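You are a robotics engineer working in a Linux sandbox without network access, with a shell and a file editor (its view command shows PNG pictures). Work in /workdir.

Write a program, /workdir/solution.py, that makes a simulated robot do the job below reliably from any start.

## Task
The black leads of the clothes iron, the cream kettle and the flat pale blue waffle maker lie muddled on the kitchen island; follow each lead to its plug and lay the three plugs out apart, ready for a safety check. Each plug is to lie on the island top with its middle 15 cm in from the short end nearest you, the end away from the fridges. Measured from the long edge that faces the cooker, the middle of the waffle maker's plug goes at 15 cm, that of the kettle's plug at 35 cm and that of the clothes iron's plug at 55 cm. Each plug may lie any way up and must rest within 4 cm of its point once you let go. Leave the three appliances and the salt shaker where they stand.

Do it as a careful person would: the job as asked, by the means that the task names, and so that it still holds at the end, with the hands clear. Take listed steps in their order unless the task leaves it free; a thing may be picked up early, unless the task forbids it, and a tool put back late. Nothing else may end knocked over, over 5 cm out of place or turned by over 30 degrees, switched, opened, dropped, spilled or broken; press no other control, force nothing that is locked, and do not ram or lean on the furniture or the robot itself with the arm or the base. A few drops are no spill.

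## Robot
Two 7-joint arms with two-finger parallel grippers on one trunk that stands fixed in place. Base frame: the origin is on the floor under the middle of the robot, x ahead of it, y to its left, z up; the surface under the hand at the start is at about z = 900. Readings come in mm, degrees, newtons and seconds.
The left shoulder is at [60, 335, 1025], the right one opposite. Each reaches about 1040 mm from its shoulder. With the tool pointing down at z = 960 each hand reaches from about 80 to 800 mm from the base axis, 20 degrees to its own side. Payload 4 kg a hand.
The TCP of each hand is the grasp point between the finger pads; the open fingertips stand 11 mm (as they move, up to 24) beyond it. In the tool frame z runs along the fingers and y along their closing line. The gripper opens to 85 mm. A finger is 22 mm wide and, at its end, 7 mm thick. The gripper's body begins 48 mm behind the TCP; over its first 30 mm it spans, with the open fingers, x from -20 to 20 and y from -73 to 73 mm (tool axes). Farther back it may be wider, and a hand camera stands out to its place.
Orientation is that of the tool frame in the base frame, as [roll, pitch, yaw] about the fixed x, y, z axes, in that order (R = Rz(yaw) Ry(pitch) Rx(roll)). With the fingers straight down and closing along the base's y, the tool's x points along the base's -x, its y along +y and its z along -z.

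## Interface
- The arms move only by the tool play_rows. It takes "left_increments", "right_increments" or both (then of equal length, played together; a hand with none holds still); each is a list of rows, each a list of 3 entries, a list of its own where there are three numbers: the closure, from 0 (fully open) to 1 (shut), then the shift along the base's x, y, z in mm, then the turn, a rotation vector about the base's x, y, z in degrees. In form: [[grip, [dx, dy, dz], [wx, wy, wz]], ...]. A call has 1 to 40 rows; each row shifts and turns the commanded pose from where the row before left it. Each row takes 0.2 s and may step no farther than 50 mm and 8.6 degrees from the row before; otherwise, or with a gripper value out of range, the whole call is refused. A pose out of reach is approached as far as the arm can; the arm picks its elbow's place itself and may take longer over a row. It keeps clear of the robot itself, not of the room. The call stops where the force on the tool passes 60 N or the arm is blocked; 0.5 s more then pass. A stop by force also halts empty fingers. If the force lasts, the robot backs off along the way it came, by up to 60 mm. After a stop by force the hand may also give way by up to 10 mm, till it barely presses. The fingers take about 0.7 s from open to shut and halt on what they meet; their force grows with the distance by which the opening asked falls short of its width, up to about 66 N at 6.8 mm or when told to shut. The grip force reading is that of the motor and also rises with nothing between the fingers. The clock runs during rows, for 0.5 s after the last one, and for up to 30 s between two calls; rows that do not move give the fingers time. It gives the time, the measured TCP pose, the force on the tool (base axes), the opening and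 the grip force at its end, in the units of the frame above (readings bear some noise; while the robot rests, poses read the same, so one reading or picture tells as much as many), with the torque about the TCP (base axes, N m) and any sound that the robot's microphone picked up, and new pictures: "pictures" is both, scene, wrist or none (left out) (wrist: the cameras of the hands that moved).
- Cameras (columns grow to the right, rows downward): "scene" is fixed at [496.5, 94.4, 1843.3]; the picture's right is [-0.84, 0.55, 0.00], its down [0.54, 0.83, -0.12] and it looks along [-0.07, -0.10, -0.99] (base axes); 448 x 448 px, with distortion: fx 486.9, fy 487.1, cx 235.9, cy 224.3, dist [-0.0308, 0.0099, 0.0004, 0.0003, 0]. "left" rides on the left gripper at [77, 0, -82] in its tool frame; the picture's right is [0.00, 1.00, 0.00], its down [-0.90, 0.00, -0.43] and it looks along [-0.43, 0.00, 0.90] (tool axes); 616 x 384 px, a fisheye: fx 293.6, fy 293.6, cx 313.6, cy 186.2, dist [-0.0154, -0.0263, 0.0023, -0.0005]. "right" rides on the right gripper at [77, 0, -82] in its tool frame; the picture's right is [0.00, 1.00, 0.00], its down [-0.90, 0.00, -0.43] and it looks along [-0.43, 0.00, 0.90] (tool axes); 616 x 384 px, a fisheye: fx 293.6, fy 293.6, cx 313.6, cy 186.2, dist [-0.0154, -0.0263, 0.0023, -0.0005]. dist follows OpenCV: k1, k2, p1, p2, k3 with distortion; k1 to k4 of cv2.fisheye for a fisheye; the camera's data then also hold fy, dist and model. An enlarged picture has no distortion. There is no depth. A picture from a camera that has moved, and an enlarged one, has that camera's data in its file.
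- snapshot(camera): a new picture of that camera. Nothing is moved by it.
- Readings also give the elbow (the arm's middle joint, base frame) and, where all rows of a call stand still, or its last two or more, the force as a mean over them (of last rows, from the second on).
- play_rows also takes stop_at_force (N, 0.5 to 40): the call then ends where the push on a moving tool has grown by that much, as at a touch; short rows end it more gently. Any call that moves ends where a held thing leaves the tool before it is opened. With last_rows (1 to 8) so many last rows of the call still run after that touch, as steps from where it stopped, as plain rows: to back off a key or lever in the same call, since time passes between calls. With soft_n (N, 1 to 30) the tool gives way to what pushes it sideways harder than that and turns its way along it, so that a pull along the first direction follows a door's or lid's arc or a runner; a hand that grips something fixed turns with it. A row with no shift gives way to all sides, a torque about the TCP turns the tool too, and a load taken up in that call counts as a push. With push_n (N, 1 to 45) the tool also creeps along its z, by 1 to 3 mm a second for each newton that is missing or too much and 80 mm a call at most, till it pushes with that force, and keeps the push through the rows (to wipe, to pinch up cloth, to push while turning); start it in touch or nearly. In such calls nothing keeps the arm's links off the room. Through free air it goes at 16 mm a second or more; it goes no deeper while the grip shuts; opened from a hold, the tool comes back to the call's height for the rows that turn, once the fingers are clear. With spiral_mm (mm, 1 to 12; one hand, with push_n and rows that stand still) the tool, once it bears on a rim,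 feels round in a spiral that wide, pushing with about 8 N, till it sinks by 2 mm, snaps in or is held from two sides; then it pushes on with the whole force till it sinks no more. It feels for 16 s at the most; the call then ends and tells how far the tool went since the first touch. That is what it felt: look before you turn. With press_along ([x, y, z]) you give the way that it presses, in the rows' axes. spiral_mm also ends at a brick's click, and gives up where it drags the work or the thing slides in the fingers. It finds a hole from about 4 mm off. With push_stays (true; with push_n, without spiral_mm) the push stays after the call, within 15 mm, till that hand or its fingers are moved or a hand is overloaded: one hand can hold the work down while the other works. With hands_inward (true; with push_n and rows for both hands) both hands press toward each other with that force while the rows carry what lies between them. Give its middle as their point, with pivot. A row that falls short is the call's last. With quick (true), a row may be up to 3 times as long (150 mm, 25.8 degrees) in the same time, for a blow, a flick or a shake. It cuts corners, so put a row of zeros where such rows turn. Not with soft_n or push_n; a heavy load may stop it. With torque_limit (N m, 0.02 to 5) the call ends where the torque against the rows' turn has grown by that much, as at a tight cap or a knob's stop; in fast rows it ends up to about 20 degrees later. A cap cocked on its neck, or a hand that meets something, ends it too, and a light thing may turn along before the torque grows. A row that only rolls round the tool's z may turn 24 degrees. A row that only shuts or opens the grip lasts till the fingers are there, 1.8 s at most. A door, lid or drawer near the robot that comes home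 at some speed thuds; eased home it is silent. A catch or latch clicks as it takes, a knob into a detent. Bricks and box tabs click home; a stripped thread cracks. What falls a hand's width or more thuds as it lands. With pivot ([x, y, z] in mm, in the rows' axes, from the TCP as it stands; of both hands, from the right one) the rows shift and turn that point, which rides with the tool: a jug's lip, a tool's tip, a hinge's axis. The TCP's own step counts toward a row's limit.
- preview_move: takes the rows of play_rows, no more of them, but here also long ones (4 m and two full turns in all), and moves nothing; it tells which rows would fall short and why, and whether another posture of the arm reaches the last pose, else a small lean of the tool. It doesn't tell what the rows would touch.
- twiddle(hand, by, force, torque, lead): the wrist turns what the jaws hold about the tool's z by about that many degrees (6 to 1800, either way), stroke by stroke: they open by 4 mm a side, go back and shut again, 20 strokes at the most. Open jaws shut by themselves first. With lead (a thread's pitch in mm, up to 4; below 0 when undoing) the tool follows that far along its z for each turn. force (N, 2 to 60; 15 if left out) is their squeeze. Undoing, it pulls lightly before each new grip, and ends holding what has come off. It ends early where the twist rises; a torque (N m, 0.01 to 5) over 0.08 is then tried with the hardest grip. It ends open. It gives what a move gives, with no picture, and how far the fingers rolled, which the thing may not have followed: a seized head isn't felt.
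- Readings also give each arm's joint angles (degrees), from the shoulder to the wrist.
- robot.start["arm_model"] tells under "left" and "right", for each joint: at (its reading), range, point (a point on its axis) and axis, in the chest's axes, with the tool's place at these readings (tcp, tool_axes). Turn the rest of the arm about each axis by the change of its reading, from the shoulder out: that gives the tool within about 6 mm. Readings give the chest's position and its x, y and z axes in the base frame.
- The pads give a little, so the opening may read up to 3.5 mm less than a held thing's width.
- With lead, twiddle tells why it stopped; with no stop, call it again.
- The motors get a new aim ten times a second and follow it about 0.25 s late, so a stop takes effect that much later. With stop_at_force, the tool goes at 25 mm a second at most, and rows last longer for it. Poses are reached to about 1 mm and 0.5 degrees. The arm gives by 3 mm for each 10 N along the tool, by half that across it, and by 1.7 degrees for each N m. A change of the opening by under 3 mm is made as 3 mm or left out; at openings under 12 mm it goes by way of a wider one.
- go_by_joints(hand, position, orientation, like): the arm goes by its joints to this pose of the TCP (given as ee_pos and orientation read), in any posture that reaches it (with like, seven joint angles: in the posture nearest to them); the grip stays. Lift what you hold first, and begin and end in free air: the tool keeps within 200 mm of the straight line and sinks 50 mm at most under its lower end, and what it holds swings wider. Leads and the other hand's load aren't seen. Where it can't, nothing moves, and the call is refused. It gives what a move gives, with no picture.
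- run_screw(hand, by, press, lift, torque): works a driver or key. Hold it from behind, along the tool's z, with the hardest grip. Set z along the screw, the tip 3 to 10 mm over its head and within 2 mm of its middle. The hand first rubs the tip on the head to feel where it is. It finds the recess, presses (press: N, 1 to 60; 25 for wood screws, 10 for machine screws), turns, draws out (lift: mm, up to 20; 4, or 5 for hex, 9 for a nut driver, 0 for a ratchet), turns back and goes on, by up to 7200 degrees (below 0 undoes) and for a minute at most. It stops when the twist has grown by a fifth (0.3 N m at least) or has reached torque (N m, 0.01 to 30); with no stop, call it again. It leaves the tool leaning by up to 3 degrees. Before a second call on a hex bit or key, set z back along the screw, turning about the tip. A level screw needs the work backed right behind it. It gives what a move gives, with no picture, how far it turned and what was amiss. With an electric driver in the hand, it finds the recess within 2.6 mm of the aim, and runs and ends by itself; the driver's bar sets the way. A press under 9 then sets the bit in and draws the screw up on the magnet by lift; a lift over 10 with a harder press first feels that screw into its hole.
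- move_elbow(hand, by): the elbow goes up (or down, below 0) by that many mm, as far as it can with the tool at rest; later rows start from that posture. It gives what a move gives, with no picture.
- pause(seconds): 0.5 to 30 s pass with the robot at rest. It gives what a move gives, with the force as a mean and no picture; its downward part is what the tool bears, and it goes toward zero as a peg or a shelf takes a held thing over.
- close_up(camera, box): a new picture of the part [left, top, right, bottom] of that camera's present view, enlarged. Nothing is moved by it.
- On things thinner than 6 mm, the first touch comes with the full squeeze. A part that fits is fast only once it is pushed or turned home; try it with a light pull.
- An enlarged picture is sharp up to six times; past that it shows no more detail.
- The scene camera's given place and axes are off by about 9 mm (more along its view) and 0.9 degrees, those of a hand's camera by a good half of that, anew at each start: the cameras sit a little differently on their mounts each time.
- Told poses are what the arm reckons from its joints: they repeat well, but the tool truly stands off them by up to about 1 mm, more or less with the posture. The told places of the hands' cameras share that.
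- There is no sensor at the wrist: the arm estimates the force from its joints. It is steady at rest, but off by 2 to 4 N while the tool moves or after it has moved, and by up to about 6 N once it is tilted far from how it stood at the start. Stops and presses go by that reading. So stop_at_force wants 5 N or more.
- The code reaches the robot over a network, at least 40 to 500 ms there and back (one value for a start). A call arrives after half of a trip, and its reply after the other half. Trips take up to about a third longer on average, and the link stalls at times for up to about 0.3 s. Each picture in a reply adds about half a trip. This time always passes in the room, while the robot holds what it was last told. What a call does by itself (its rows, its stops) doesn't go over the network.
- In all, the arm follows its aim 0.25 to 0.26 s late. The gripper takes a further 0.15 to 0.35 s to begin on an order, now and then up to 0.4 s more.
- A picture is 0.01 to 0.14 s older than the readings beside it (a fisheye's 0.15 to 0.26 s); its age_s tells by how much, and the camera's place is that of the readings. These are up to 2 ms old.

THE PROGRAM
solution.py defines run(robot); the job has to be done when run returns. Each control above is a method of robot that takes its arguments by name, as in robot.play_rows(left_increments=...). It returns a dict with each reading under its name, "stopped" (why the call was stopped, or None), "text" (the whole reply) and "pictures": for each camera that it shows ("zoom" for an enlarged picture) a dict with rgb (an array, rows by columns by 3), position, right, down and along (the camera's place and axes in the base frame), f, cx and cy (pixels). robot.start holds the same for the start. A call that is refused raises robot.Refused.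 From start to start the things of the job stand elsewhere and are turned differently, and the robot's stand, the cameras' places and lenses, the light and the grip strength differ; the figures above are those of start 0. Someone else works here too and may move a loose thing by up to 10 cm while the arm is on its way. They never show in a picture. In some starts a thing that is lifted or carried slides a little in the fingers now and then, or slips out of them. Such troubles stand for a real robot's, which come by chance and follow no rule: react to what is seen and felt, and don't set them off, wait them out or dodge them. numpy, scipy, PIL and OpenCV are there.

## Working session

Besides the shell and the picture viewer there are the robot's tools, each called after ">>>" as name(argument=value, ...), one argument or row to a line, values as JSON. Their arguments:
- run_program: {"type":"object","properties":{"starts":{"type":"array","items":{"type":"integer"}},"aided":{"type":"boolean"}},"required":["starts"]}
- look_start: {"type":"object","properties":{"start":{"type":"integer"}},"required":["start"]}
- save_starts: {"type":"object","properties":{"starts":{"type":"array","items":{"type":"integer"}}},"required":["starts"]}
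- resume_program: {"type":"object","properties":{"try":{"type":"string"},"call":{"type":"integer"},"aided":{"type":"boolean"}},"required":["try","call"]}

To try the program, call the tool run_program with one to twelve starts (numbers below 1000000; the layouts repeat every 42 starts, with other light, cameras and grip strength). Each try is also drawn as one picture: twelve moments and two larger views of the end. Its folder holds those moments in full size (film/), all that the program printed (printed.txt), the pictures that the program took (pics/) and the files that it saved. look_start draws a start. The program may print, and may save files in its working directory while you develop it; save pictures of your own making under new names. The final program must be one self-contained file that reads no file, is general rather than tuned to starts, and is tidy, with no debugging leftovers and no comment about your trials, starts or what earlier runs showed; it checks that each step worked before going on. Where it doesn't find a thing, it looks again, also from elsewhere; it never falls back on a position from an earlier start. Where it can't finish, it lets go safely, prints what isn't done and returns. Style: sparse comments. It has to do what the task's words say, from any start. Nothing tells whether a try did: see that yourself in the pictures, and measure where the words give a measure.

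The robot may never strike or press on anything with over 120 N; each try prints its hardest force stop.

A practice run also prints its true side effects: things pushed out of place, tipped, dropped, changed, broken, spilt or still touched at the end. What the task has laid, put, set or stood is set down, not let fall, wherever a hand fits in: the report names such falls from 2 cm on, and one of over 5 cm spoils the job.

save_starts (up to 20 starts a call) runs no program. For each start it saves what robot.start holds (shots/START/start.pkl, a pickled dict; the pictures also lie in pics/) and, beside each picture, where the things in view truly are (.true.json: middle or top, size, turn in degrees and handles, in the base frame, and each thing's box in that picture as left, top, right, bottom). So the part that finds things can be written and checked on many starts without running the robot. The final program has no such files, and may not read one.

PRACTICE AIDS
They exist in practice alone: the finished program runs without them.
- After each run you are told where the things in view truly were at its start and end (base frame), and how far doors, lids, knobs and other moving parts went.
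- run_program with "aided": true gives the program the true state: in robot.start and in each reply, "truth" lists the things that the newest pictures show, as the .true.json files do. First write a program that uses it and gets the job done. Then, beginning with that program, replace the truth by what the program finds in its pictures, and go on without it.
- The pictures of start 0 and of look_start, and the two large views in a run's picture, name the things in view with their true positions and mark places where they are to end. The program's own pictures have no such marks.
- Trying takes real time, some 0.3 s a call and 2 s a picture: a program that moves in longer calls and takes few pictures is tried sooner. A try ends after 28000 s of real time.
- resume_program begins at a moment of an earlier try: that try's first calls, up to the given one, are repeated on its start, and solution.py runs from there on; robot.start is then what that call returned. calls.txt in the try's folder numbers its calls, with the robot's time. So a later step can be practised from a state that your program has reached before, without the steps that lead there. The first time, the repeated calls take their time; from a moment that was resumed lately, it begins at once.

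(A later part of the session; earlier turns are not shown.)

View /workdir/view/a.png

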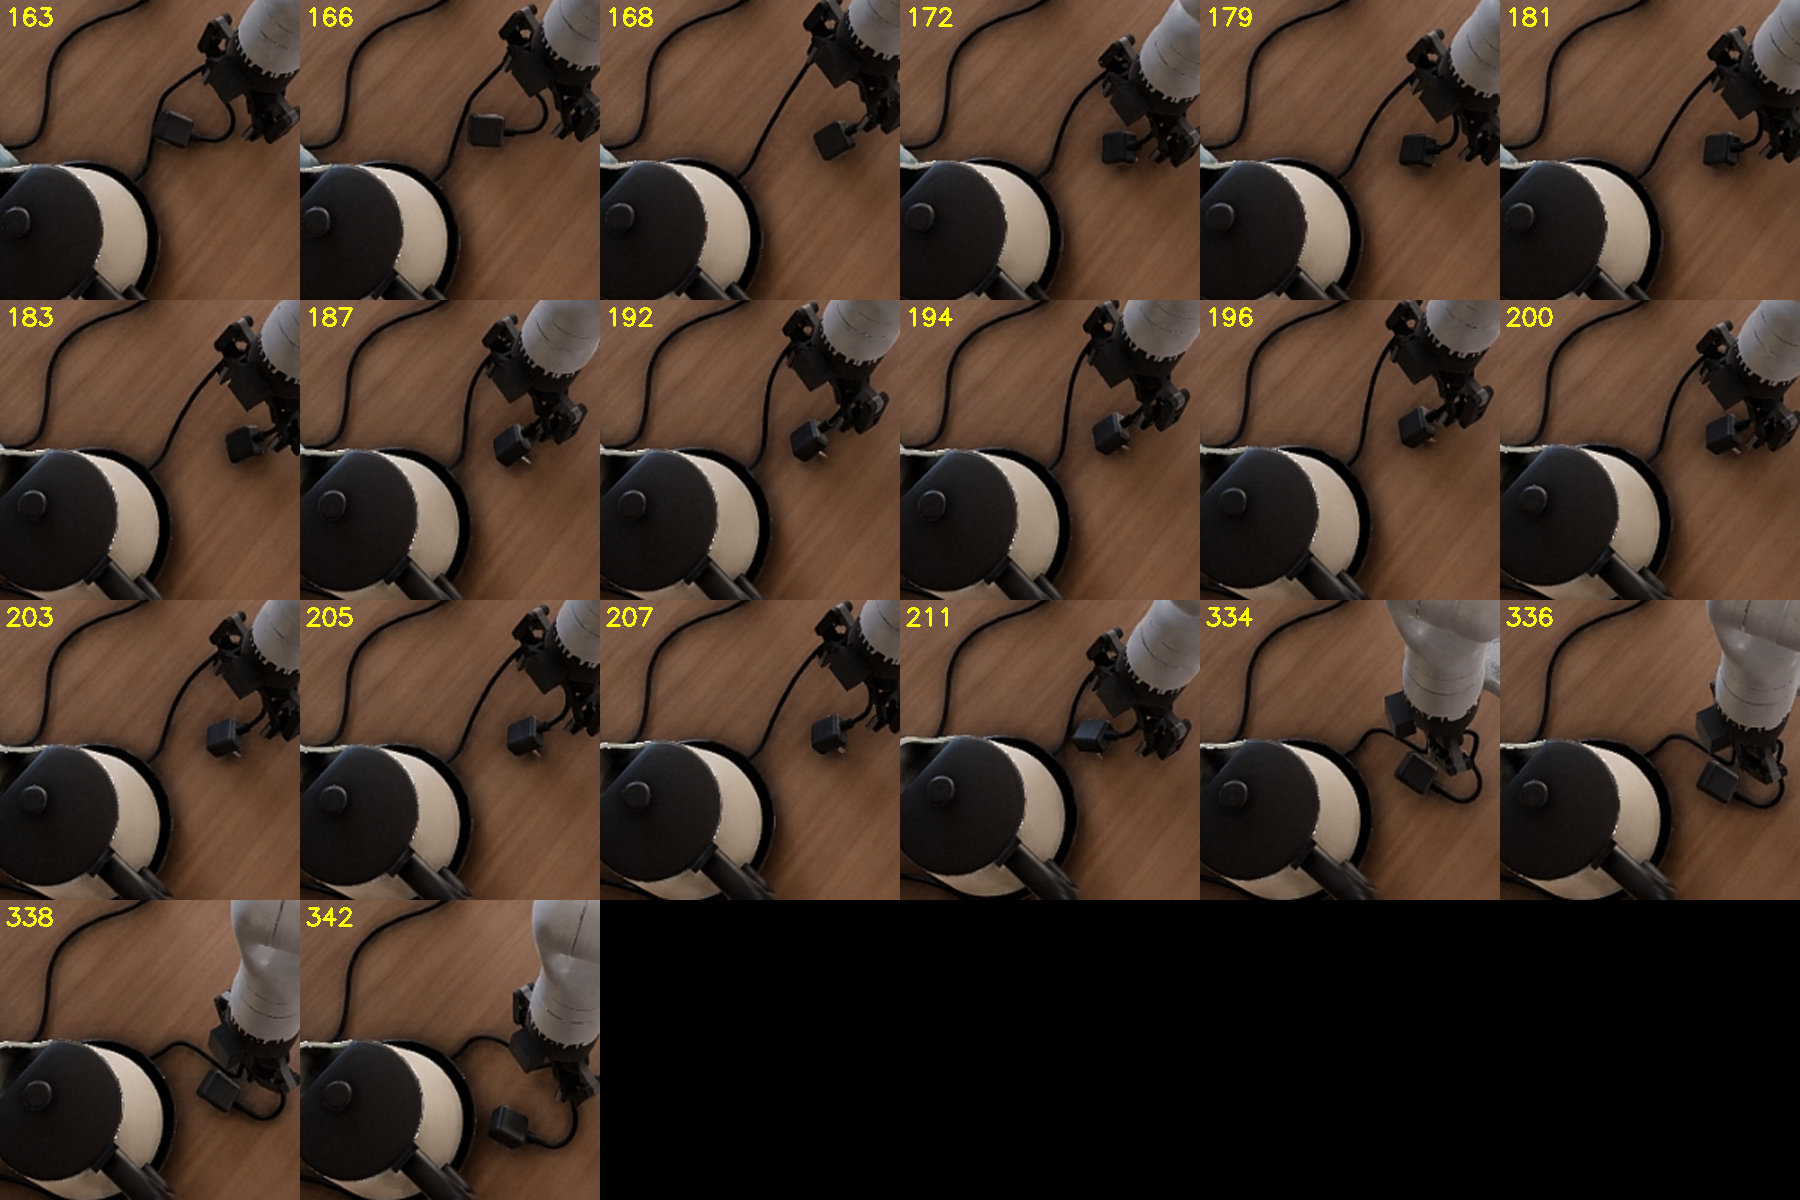

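```bash
cd /workdir; wc -l solution.py; md5sum solution.py; ls; ls dev | head -100; ls runs 2>/dev/null | tail
```

```text
1625 solution.py
b57eed33af8680882d8539be457b0c38  solution.py
dev
light
pics
runs
shots
solution.py
start0
tcache
view
aided1.py
aided2.py
arms.py
bad.txt
base
build.py
cache.py
cal.py
common.py
data.py
dbg.py
ed.py
endv.py
exp.py
feat.py
fin.py
fit.py
ident.py
job.py
job_015.py
job_016.py
job_old.py
kshift.py
l2.py
lab.py
leads.py
leads_015.py
lg.sh
lg2.sh
list.py
lite.py
meas.py
mk.py
mont.py
moves.py
old010.py
optview.py
plan.py
plan_015.py
plan_016.py
plan_old.py
prep.py
re1.py
reall.py
reg
reg.py
regc.py
rods.py
rods_015.py
rods_016.py
rods_old.py
room.py
sheet.py
show.py
sv.py
t1.py
t10.py
t11.py
t12.py
t13.py
t14.py
t15.py
t16.py
t2.py
t20.py
t21.py
t22.py
t23.py
t24.py
t25.py
t26.py
t27.py
t28.py
t29.py
t3.py
t30.py
t31.py
t32.py
t33.py
t34.py
t35.py
t36.py
t37.py
t38.py
t39.py
t4.py
t40.py
t41.py
t42.py
t43.py
t44.py
t45.py
t46.py
t47.py
t48.py
t49.py
t5.py
t50.py
t51.py
t52.py
030_start110
030_start111
031_start112
031_start113
031_start114
031_start115
031_start116
031_start117
031_start118
031_start119
```

```bash
cd /workdir/dev; cat job.py
```

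```text
from plan import *

# Poses from which the hand cameras look at the leads: u, v, z, then yaw and lean.
LOOKS = {"right": np.array([(279, 53, 272, -66, 28, 4), (287, 95, 194, -38, 20, 11),
                            (54, 254, 198, -27, -14, -22), (-11, 137, 263, -54, -16, -28)], float),
         "left": np.array([(15, 576, 262, 226, -22, -27), (199, 450, 183, 216, -28, -18),
                           (99, 391, 162, 297, -21, -8), (69, 534, 239, 288, -26, -19)], float)}
SIDESTEPS = np.array([(0, 0, 0), (0, 22, 0), (0, -22, 0), (30, 0, 0), (-30, 0, 0)])
# Letting go, stage by stage: how far the hand draws back, and the opening of the jaws.
RETREAT = ((0, 58), (21, 58), (28, 72), (35, 85), (HOVER + 8, 85))
LEVER = np.array([1, 1, 1, 0.6, 0.6, 0.6])
MOVES = 20


class GiveUp(Exception):
    pass


class Job:
    def __init__(self, robot):
        self.robot, self.arms, self.dice = robot, Arms(robot), np.random.default_rng(0)
        self.mounts = {camera: np.zeros(6) for camera in ("scene", *SIDE)}
        self.calibrated, self.scene, self.wide, self.kettle, self.island = False, None, None, None, None
        self.last_hand, self.watch, self.hopped = "right", None, False
        self.failures, self.slides, self.drags = 0, 0, 0
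        self.expected, self.trust, self.shunned = {}, 15, []
        self.rebounds, self.uncoverings, self.past = np.zeros(3), np.zeros(3), np.zeros((3, 2))

    def view(self, camera):
        return View(self.arms.reading["pictures"][camera], camera, self.mounts)

    def zoom(self, us, vs):
        x, y, _ = self.wide.pixel(self.island.to_base(grid(us, vs, [0])))
        box = np.clip([x.min(), y.min(), x.max(), y.max()], 0, np.tile(self.wide.rgb.shape[1::-1], 2) - 1)
        return View(self.robot.close_up(camera="scene", box=box.astype(int).tolist())["pictures"]["zoom"], "scene", self.mounts)

    def overview(self):
        return self.zoom((-30, 420), (-30, 730))

    def get_bearings(self):
        """Find the island and the kettle roughly, so that the hands can go in for a closer look."""
        arms = self.arms
        views = [View(self.robot.start["pictures"][hand], hand, self.mounts) for hand in SIDE]
        for attempt in range(3):
            arms.play({hand: arms.rows(hand, [PARK[hand] + attempt * np.array([-40, 0, 40, 0, 0, 0])]) + arms.still(hand, 3)
                       for hand in SIDE}, pictures="both")
            self.wide = self.view("scene")
            seen = [self.wide] + views * (attempt > 0)
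            edges, self.island = find_island(seen, Island((250, -100), -45), 150, 15)
            self.kettle, rim = find_kettle(seen, self.island.to_base([420, 350, 0])[:2], 240)
            log('bearings %.2f %.0f' % (edges, rim), DBG.frame(self.island), DBG.kettle(self.kettle))  #dbg
            if edges > 0.2 and rim > 6:
                break
            views += [self.view(hand) for hand in SIDE]
        solid = self.island.from_base(kettle_points([self.wide], self.kettle))
        self.scene = Scene(self.island, solid, None, [None] * 3, np.zeros((0, 3)), np.zeros((0, 3)))

    def route(self, hand, target):
        """Waypoints to the target that keep the hand off the appliances and the leads."""
        start = self.arms.pose(hand)
        hub = self.island.to_base([90, 330 + 110 * SIDE[hand], 170])
        first, last = np.r_[hub, start[3:]], np.r_[hub, target[3:]]
        rise, above = start + UP * max(TOP + 150 - start[2], 0), target + UP * max(TOP + 150 - target[2], 0)

        def cost(way):
            swept = between([start, *way], 12)
            return 100 * self.scene.crowding(swept).max() + 40 * strain(hand, swept).max() + 0.5 * len(way)

        return min(([rise, *via, above, target] for via in ([], [first], [last], [first, last])), key=cost)

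    def travel(self, targets, pictures=None):
        arms = self.arms
        for _ in range(2):
            rows = {hand: arms.rows(hand, self.route(hand, pose)) + arms.still(hand, 3 if pictures else 0)
                    for hand, pose in targets.items()}
            if not arms.play(rows, pictures):
                break
        for hand, pose in targets.items():  #dbg
            if not arms.arrived(hand, pose):  #dbg
                log('   OFF', hand, pose.round(), (arms.pose(hand) - pose).round(), np.round(arms.reading[hand + '_joint angles']))  #dbg
        return all(arms.arrived(hand, pose) for hand, pose in targets.items())

    def look_pose(self, hand, look, spread):
        """The usual pose, or one near it; further from it where that is crowded or earlier looks fell short."""
        offsets = self.dice.normal(size=(40, 6)) * (14, 14, 8, 7, 2, 2) * np.linspace(spread, spread + 2.5, 40)[:, None]
        offsets[:, 2] = abs(offsets[:, 2])
        poses = np.r_[self.island.to_base(look[:3]), look[3:]] + offsets
        return poses[(100 * self.scene.crowding(poses) + 40 * strain(hand, poses) + np.linspace(0, 4, 40)).argmin()]

    def photograph(self, spread):
        views, leaving = [], {}
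        for hand in sorted(SIDE, key=lambda hand: hand != self.last_hand):
            self.arms.closure[hand] = 0.0
            for look in LOOKS[hand][::-1 if hand == self.last_hand else 1]:
                self.travel({hand: self.look_pose(hand, look, spread), **leaving}, "wrist")
                if hand in self.arms.reading.get("pictures", ()):
                    views.append(self.view(hand))
                leaving = {}
            leaving = {hand: PARK[hand]}
        self.travel(leaving)
        for hand in SIDE:
            self.arms.unwind(hand)
        return views + [self.overview(), self.zoom((110, 380), (130, 520))]

    def among_leads(self, points):
        u, v, _ = np.moveaxis(self.island.from_base(points), -1, 0)
        return (u > 25) & (u < 380) & (v > 30) & (v < WIDTH - 30) & (norm(points[..., :2] - self.kettle) > 115)

    def interpret(self, views):
        """The scene that the views show, or None where they don't agree."""
        calibration = Calibration(views, views[-2], self.among_leads, self.kettle)
        fit = 0 if calibration.lines.shape[1] < 30 else calibration.refine() if self.calibrated else calibration.search()
        log('  fit', round(fit, 2), TRIALS); TRIALS.clear()  #dbg
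        if fit < 1.0:
            return None
        if not self.calibrated:
            self.wide.place()
            edges, found = find_island(views[:-1] + [self.wide], self.island, 70, 3)
            shift, self.island = norm(found.origin - self.island.origin), Island(found.to_base([3, 3, 0])[:2], found.heading)
            log('  island %.2f' % edges, DBG.frame(self.island))  #dbg
            self.calibrated = edges > 0.15 and shift < 45
            if not self.calibrated:
                return None
        island = self.island
        kettle, rim = find_kettle(views, self.kettle, 110)
        blue = find_blue(views[:-1], island, kettle)
        if rim < 25 or blue is None:
            return None
        self.kettle = kettle
        cream = kettle_points(views[:-1], kettle)
        for view in views:
            view.draw_outline([blue[0], cream[norm(cream[:, :2] - kettle) < 85]])
        solid = island.from_base(np.vstack([*blue, cream]))
        axis = island.from_base(np.r_[kettle, TOP])[:2]
        tracer = Tracer(Hull(views[::-1], island, kettle), axis, find_outlets(island.from_base(blue[0]), axis), solid)

        def cost(result):
            return result[0] + self.trust * sum(min(norm(plug.centre[:2] - self.expected[kind]) / 120, 1) if plug else 1
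                                                for kind, plug in enumerate(result[1]) if kind in self.expected)

        if not tracer.plugs:
            return None
        results = sorted(tracer.solve(), key=cost)
        least, plugs, through = results[0]
        leads = np.vstack([plug.lead for plug in plugs if plug] + [through])
        strays = tracer.marks[spatial.cKDTree(leads).query(tracer.marks)[0] > 7]
        scene = Scene(island, solid, axis, plugs, leads, strays, cost(results[1]) - cost(results[0]))
        if all(plugs):
            self.trust = np.clip((min(result[0] for result in results[1:]) - least) / 2, self.trust, 60)
        DBG.survey(self, views, scene, tracer)  #dbg
        return scene

    def survey(self):
        """Look until all three plugs are found and it is plain whose they are."""
        best = None
        for attempt in range(4):
            scene = self.interpret(self.photograph(min(self.failures + attempt, 2)))
            self.calibrated &= scene is not None
            if scene and (best is None or scene.certainty() > best.certainty() - 0.1):
                best = self.scene = scene
            if best and best.certainty() >= (3.99, 3, 2, 1)[attempt]:
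                self.expected.update({kind: plug.centre[:2] for kind, plug in enumerate(best.plugs) if plug})
                return
        raise GiveUp("the plugs can't be made out")

    def in_place(self, view, plug):
        """Whether a fresh view still shows the plug where the survey found it."""
        depth = view.within(self.island.to_base(plug.points(BALLS[:, :3])), self.kettle)
        log('   in place', np.sort(depth)[:4].round(1))  #dbg
        return np.sort(depth)[1] > -2

    def grips(self, kind):
        """The ways to take a plug; those like a grip that failed come later."""
        grips = self.scene.plug_grips(kind)
        for failed in self.shunned if grips else ():
            gaps = norm(np.array([grip.pose for grip in grips])[:, :3] - failed.pose[:3]) / 25
            grips = [grip._replace(cost=grip.cost + (gap < 1) * (10 + 25 * (grip.width == failed.width) * max(1 - gap, 0.3)))
                     for grip, gap in zip(grips, gaps)]
        return sorted(grips, key=lambda grip: grip.cost)

    def choose(self, pending):
        """The plug that is next, its aim, and the carry that takes it there or lays a lead off it (None if there is none)."""
        scene = self.scene
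        grips = {kind: self.grips(kind) for kind, plug in enumerate(scene.plugs) if plug}
        effort = {kind: own[0].cost if own else 1e4 for kind, own in grips.items()}
        detour = scene.untwisting(1 if self.hopped else 2) if self.drags > 1 else None
        self.hopped = bool(detour)
        kind, way = detour or scene.next_move({kind: effort[kind] for kind in pending})[1:]
        way = np.vstack([way[:-1], scene.free_spot(kind, way[-1])])
        cords = CORDS * (1 + min(self.rebounds[kind], 4) * np.array([0.35, 0.12]))
        self.past[kind] *= not self.hopped
        options = [scene.handling(kind, way, self.hopped, grips[kind], cords, self.past[kind], self.dice)] if grips[kind] else []
        awkward = all(carry.grip.cost > 20 or carry.tug > 10 for carry in options)
        if awkward and scene.plugs[kind].traced and self.uncoverings[kind] < 3:
            options += filter(None, [scene.uncovering(kind, cords)])
        carry = min(options, key=lambda carry: carry.cost, default=None)
        log('MOVE', 'WKI'[kind], 'LEAD' if carry and carry.load.by_lead else 'PARK' if detour else 'home', 'effort', np.round([effort.get(k, -1) for k in range(3)]), 'way', way.round().ravel(), [round(c.cost) for c in options])  #dbg
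        if carry: log('   cost %.0f' % carry.cost, carry.grip.hand, carry.poses[0].round(), 'width', carry.grip.width, 'swing', carry.swing.round(1), 'reb', carry.rebound is not None and carry.rebound.round())  #dbg
        return kind, way[-1], carry

    def take(self, grip):
        """Goes down from the hover and grips; whether the jaws hold something of the right width."""
        arms, hand = self.arms, grip.hand
        arms.jaws(hand, grip.opening)
        arms.move(hand, [drawn_back(grip.pose, 45)], step=15)
        arms.move(hand, [grip.pose], step=5, stop_at_force=10)
        DBG.show('   down')  #dbg
        if norm(arms.pose(hand)[:3] - grip.pose[:3]) > 6:
            return False
        held = arms.jaws(hand, max(grip.width - 16, 0))
        DBG.show('   grip %.1f' % held)  #dbg
        return (22 if grip.width > 12 else 2.5) < held < grip.widest

    def state(self, hand):
        return self.arms.pose(hand), np.array(self.arms.reading[hand + "_force"])

    def haul(self, hand, way, stretch, trail):
        """Goes stretch by stretch until the lead tugs or an appliance begins to slide; returns why it stopped, or None."""
        arms, way = self.arms, np.vstack([trail[-1][0], way])
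        length = norm(np.diff(way * LEVER, axis=0)).sum()
        for poses in np.array_split(resample(way, int(length / 4) + 2, LEVER)[1:], int(length / stretch) + 1):
            stopped = arms.move(hand, poses, step=6, swing=7, stop_at_force=9, pictures="scene")
            trail.append(self.state(hand))
            if self.watch.slid(arms.reading["pictures"]["scene"]):
                self.slides += 1
                log('   SLIDE', self.watch.shift)  #dbg
                return stopped or "sliding"
            if stopped or norm(trail[-1][1] - trail[0][1]) > 10:
                return stopped or "tugging"
        return None

    def carry(self, kind, hand, poses, tug):
        """Lift, cross over and set down by touch. Where the lead holds it back, the plug is set down short of that place."""
        arms, trail = self.arms, [self.state(hand)]
        stretch = 10 if self.slides else 18 if tug > 3.5 else 35
        stopped = self.haul(hand, poses[1:-2], stretch, trail)
        DBG.show('   peak')  #dbg
        beyond = norm((arms.pose(hand) - poses[-3])[:2]) < norm((poses[-2] - poses[-3])[:2])
        if not stopped or beyond and "left the tool" not in stopped:
            stopped = self.haul(hand, poses[-2:-1], stretch, trail)
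        DBG.show('   over')  #dbg
        log('   forces', [round(float(norm(f - trail[0][1]))) for _, f in trail], 'tug %.1f' % tug, stopped and stopped[:20])  #dbg
        log('   watch', [(min(d[0] for d in DETAIL[k::2]), max(d[1] for d in DETAIL[k::2] if d[0] >= 6 or d is DETAIL[k])) for k in (0, 1)]); DETAIL.clear()  #dbg
        if stopped and "left the tool" in stopped:
            return False
        if stopped:
            self.rebounds[kind] += 1
            back = np.array([pose for pose, _ in trail[::-1]])
            arms.move(hand, back[1:][np.r_[0, np.cumsum(norm(np.diff(back * LEVER, axis=0)))][:-1] < 45], step=10)
        self.set_down(hand)
        DBG.show('   set  z%.0f' % arms.pose(hand)[2])  #dbg
        return not stopped

    def set_down(self, hand):
        pose, width = self.arms.pose(hand), self.arms.reading[hand + "_opening"]
        axes = tool_axes(pose)
        pose[2] = TOP + 3 - axes[2, 2] * finger_tip(width) + 11 * abs(axes[2, 0]) + (width / 2 + 7) * abs(axes[2, 1])
        self.arms.move(hand, [pose], step=5, stop_at_force=7)

    def release(self, hand):
        """Lets go and draws back. Where a lead has caught on the hand, it goes down again and steps aside first."""
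        arms, start = self.arms, self.arms.pose(hand)
        for sidestep in SIDESTEPS:
            out = start + np.r_[(tool_axes(start) @ sidestep)[:2], 0, 0, 0, 0]
            arms.jaws(hand, 85 if sidestep.any() else 58)
            trail = [self.state(hand)]
            for back, opening in RETREAT:
                if opening > arms.reading[hand + "_opening"] + 3:
                    arms.jaws(hand, opening)
                if self.haul(hand, [drawn_back(out, back)], 7 if self.slides else 11, trail):
                    break
            else:
                DBG.show('   free %s' % [round(float(norm(f - trail[0][1]))) for _, f in trail])  #dbg
                return
            DBG.show('   CAUGHT')  #dbg
            arms.move(hand, [out, start], step=6, stop_at_force=10)
        raise GiveUp("a lead has caught on the %s hand" % hand)

    def attempt(self, kind, carry):
        """One carry from start to end; whether it went as planned."""
        load, grip, hand = carry.load, carry.grip, carry.grip.hand
        DBG.act = dict(kind=kind, hand=hand, poses=carry.poses, width=grip.width, stages=[], swing=carry.swing, load=tuple(load))  #dbg
        DETAIL.clear()  #dbg
        before = View(self.robot.snapshot(camera="scene")["pictures"]["scene"], "scene", self.mounts)
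        self.watch, self.last_hand = Watch(before, self.scene.appliances()), hand
        arrived = self.travel({hand: drawn_back(grip.pose, HOVER)}, "wrist")
        if not arrived or not self.in_place(self.view(hand), self.scene.plugs[kind]):
            log('   FAILED hover')  #dbg
            return False
        try:
            taken = self.take(grip)
            carried = taken and self.carry(kind, hand, carry.poses, carry.tug)
        except self.robot.Refused:
            taken = carried = False
            self.set_down(hand)
        if taken and not load.by_lead:
            self.expected[kind] = self.island.from_base(self.arms.pose(hand)[:3])[:2]
        self.release(hand)
        if not carried:
            log('   FAILED', 'carry' if taken else 'take')  #dbg
            self.shunned.append(grip)
        return carried

    def shift_one(self, pending):
        """One carry and a new survey; how far the plug sprang back goes into its next carry."""
        kind, aim, carry = self.choose(pending) if pending else (None, None, None)
        carried = carry and self.attempt(kind, carry)
        self.failures = 0 if carried else self.failures + 1
        self.survey()
        self.drags += len(self.astray(40) - pending - {kind, IRON})
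        if carry and carry.load.by_lead:
            self.uncoverings[kind] += 1
        elif carried and self.scene.plugs[kind] and not carry.load.hops:
            rebound = self.scene.middle(kind) - aim
            self.rebounds[kind] += norm(rebound) > 24
            past = carry.swing[1:3] - rebound
            self.past[kind] = past * (norm(rebound) > 24) * min(1, 80 / (norm(past) + 1e-9))

    def astray(self, tolerance):
        return {kind for kind in range(3) if not self.scene or self.scene.error(kind) > tolerance}

    def work(self):
        self.get_bearings()
        self.survey()
        for count in range(MOVES):
            pending = self.astray(np.interp(count, (6, 14), (29, 34)))
            if not pending:
                self.robot.pause(seconds=2)
                view = self.overview()
                if all(self.in_place(view, plug) for plug in self.scene.plugs):
                    return
            self.shift_one({kind for kind in pending if self.scene.plugs[kind]})
        if self.astray(35):
            raise GiveUp("too many tries")


def run(robot):
    robot = DBG.wrap(robot)  #dbg
    job = Job(robot)
    DBG.job = job  #dbg
    try:
        job.work()
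        print("The three plugs lie at their points.")
    except (GiveUp, robot.Refused) as reason:
        print("Stopped: %s." % reason)
        for kind in sorted(job.astray(35)):
            print("Not done: the plug of the %s is not seen at its point." % NAMES[kind])
    finally:  #dbg
        DBG.finish()  #dbg
```

```bash
cd /workdir; ls runs/031_start115 runs/031_start115/film; ls runs/031_start115/pics | wc -l; cat dev/t64.py; cat dev/arms.py
```

```text
runs/031_start115:
calls.txt
film
film.png
pics
printed.txt
solution.py

runs/031_start115/film:
00_0s.png
01_847s.png
02_964s.png
03_982s.png
04_999s.png
05_1007s.png
06_1016s.png
07_1028s.png
08_1038s.png
09_1042s.png
10_1046s.png
11_1100s.png
734
"""kettle shift over the scene pictures of a run"""
from t59 import *
r='/workdir/runs/'+sys.argv[1]; num=lambda f:int(f.split('/')[-1].split('_')[0])
fs=sorted(glob.glob(r+'/pics/*scene.png'),key=num); m={'scene':np.zeros(6)}; a=View(pic(fs[1]),'scene',m)
k,_=find_kettle([a],np.array([780.,-150]),120); c=np.r_[k,1110]; mask=a.silhouette(c+55*circle(20)); g=cv2.cvtColor(a.rgb,cv2.COLOR_RGB2GRAY)
sp=cv2.goodFeaturesToTrack(g,30,0.02,3,mask=mask); last=0; sel=[]
for i,f in enumerate(fs[2:],2):
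    b=cv2.cvtColor(cv2.imread(f),cv2.COLOR_BGR2GRAY); mv,ok,e=cv2.calcOpticalFlowPyrLK(g,b,sp,None,winSize=(15,15),maxLevel=3); p=((ok>0)&(e<10)).ravel()
    if p.sum()>=4:
        s=np.median(norm(mv-sp)[p])*a.pixel(c)[2]
        if abs(s-last)>1.5: print(num(f),round(float(s),1),end=' | '); sel.append(i)
        last=s
print(); print('zooms',[num(f) for f in sorted(glob.glob(r+'/pics/*zoom.png'),key=num)][::2])
x,y,_=a.pixel(np.r_[k-(90,-90),930]); x,y=int(np.clip(x,100,348)),int(np.clip(y,100,348))
idx=sorted({j for i in sel for j in (i-4,i-2,i,i+2)})[:24] if len(sys.argv)<3 else [i for i,f in enumerate(fs) if str(num(f)) in sys.argv[2:]]
ims=[]
for i in idx:
    im=cv2.resize(cv2.imread(fs[i])[y-100:y+100,x-100:x+100],(300,300),interpolation=cv2.INTER_CUBIC); cv2.putText(im,str(num(fs[i])),(5,25),0,.8,(0,255,255),2); ims.append(im)
sheet(ims,'/workdir/view/a.png',300,1800)
from leads import *

SIDE = {"left": 1, "right": -1}
DOWN = np.diag([-1.0, 1.0, -1.0])
PARK = {"left": np.array([420.0, 540, 1120, 250, 0, 0]), "right": np.array([420.0, -540, 1120, -75, 0, 0])}
# Balls (x, y, z, radius in tool axes) that cover the fingers, the wrist and the camera.
HAND = np.array([(0, side * y, z, r) for side in (-1, 1) for y, z, r in ((36, 0, 13), (40, -25, 16), (50, -55, 23))]
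                + [(0, 0, -75, 32), (0, 0, -115, 45), (0, 0, -160, 48), (0, 0, -220, 48), (0, 0, -300, 55),
                   (77, 0, -82, 27), (50, 0, -110, 25), (58, -28, -165, 28), (58, 28, -165, 28)], float)


def wrap(degrees):
    return (degrees + 180) % 360 - 180


def bearing(v):
    return np.degrees(np.arctan2(v[..., 1], v[..., 0]))


def tool_axes(pose):
    """A pose is x, y, z, the unwrapped yaw, and the lean as a turn about the base's x and y."""
    flat = np.reshape(pose, (-1, 6))
    return (turn(flat[:, [4, 5, 3]] * (1, 1, 0)) @ turn(flat[:, 3:4] * (0, 0, 1)) @ DOWN).reshape(*pose.shape[:-1], 3, 3)


def shoulder(hand):
    return np.array([60.0, 335 * SIDE[hand], 1025])


def middle_yaw(hand, position):
    return bearing(position - shoulder(hand)) + 180 * SIDE[hand]


def pose_of(hand, position, axes, roll=0.0):
    """The pose with these axes for which the last joint stands nearest to `roll`."""
    pivot = np.cross((0, 0, -1.0), axes[..., 2])
    lean = unit(pivot) * np.degrees(np.arctan2(norm(pivot), -axes[..., 2, 2]))[..., None]
    near = middle_yaw(hand, position) - SIDE[hand] * roll
    yaw = near + wrap(bearing((turn(-lean) @ axes @ DOWN)[..., 0]) - near)
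    return np.concatenate([position, yaw[..., None], lean[..., :2]], -1)


def drawn_back(pose, distance):
    return pose - distance * np.concatenate([tool_axes(pose)[..., 2], 0 * pose[..., 3:]], -1)


def strain(hand, pose):
    """0 for poses that the arm takes easily, about 1 at its limits."""
    axes = tool_axes(pose)
    reach = pose[..., :3] - 309.5 * axes[..., 2] - shoulder(hand)
    span, out = norm(reach), unit(reach)
    along = (421 ** 2 - 314 ** 2 + span ** 2) / (2 * span)
    height = np.sqrt((421 ** 2 - along ** 2).clip(min=0))
    elbow = along[..., None] * out + height[..., None] * unit((0, 0, 1) - out * out[..., 2:])
    forearm = unit(reach - elbow)
    bend, hinge = np.degrees(np.arccos((forearm * axes[..., 2]).sum(-1))), np.cross(forearm, axes[..., 2])
    near = SIDE[hand] * (middle_yaw(hand, pose[..., :3]) - pose[..., 3])
    roll = np.degrees(np.arctan2((np.cross(hinge, axes[..., 1]) * axes[..., 2]).sum(-1), (hinge * axes[..., 1]).sum(-1)))
    roll = near + wrap(180 + SIDE[hand] * roll - near)
    return np.maximum.reduce([(span - 715) / 15, (bend - 105) / 10, (25 - bend) / 10, (abs(roll) - 155) / 15, 0 * span])


def hand_balls(pose):
    return pose[..., None, :3] + HAND[:, :3] @ np.swapaxes(tool_axes(pose), -1, -2)


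def between(poses, count):
    return np.vstack([np.linspace(a, b, count) for a, b in zip(poses, poses[1:])])


def finger_tip(opening):
    """How far the fingertips stand beyond the TCP."""
    return 24 - 13 * (opening / 85) ** 2.2


class Arms:
    def __init__(self, robot):
        self.robot, self.reading = robot, robot.start
        self.closure = {hand: 0.0 for hand in SIDE}

    def pose(self, hand):
        axes = Rotation.from_euler("xyz", self.reading[hand + "_orientation"], degrees=True).as_matrix()
        return pose_of(hand, np.array(self.reading[hand + "_ee_pos"]), axes, self.reading[hand + "_joint angles"][6])

    def still(self, hand, count):
        return [[self.closure[hand], [0, 0, 0], [0, 0, 0]]] * count

    def rows(self, hand, way, step=45.0, swing=8.0):
        poses = [self.pose(hand)]
        for target in way:
            change = target - poses[-1]
            count = int(np.ceil(max(norm(change[:3]) / step, (abs(change[3]) + norm(change[4:])) / swing, len(poses) == 1)))
            poses.extend(np.linspace(poses[-1], target, count + 1)[1:])
        poses = np.array(poses)
        axes = tool_axes(poses)
        turns = Rotation.from_matrix(axes[1:] @ axes[:-1].transpose(0, 2, 1)).as_rotvec(degrees=True)
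        return [[self.closure[hand], shift.tolist(), w.tolist()] for shift, w in zip(np.diff(poses[:, :3], axis=0), turns)]

    def play(self, rows, pictures=None, **options):
        """Returns why the rows were stopped, or None."""
        count = max(map(len, rows.values()))
        rows = {hand + "_increments": own + self.still(hand, count - len(own)) for hand, own in rows.items()}
        for i in range(0, count, 40):
            if pictures and i + 40 >= count:
                options["pictures"] = pictures
            self.reading = self.robot.play_rows(**{name: own[i:i + 40] for name, own in rows.items()}, **options)
            if self.reading["stopped"]:
                log('   stopped', self.reading["stopped"].split(';')[0].replace('the force on the tool changed by as much as was asked', 'F'), [self.reading[h[:-11] + '_force'] for h in rows])  #dbg
                break
        return self.reading["stopped"]

    def move(self, hand, way, step=45.0, swing=8.0, **options):
        return self.play({hand: self.rows(hand, way, step, swing)}, **options)

    def jaws(self, hand, opening):
        self.closure[hand] = float(np.clip(1 - opening / 85, 0, 1))
        self.play({hand: self.still(hand, 2)})
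        return self.reading[hand + "_opening"]

    def arrived(self, hand, pose):
        return np.abs(self.pose(hand) - pose).max() < 5

    def unwind(self, hand):
        """The upper arm drifts round its own axis over many moves; this sets it back."""
        joints = self.reading[hand + "_joint angles"]
        if abs(joints[2]) > 65:
            try:
                self.reading = self.robot.go_by_joints(
                    hand=hand, position=self.reading[hand + "_ee_pos"], orientation=self.reading[hand + "_orientation"],
                    like=[float(bearing(self.pose(hand)[:3] - shoulder(hand))), 14, 0, 80, 0, 86, joints[6]])
            except self.robot.Refused:
                pass
            log('   unwind', hand, np.round(joints), np.round(self.reading[hand + "_joint angles"]))  #dbg
```

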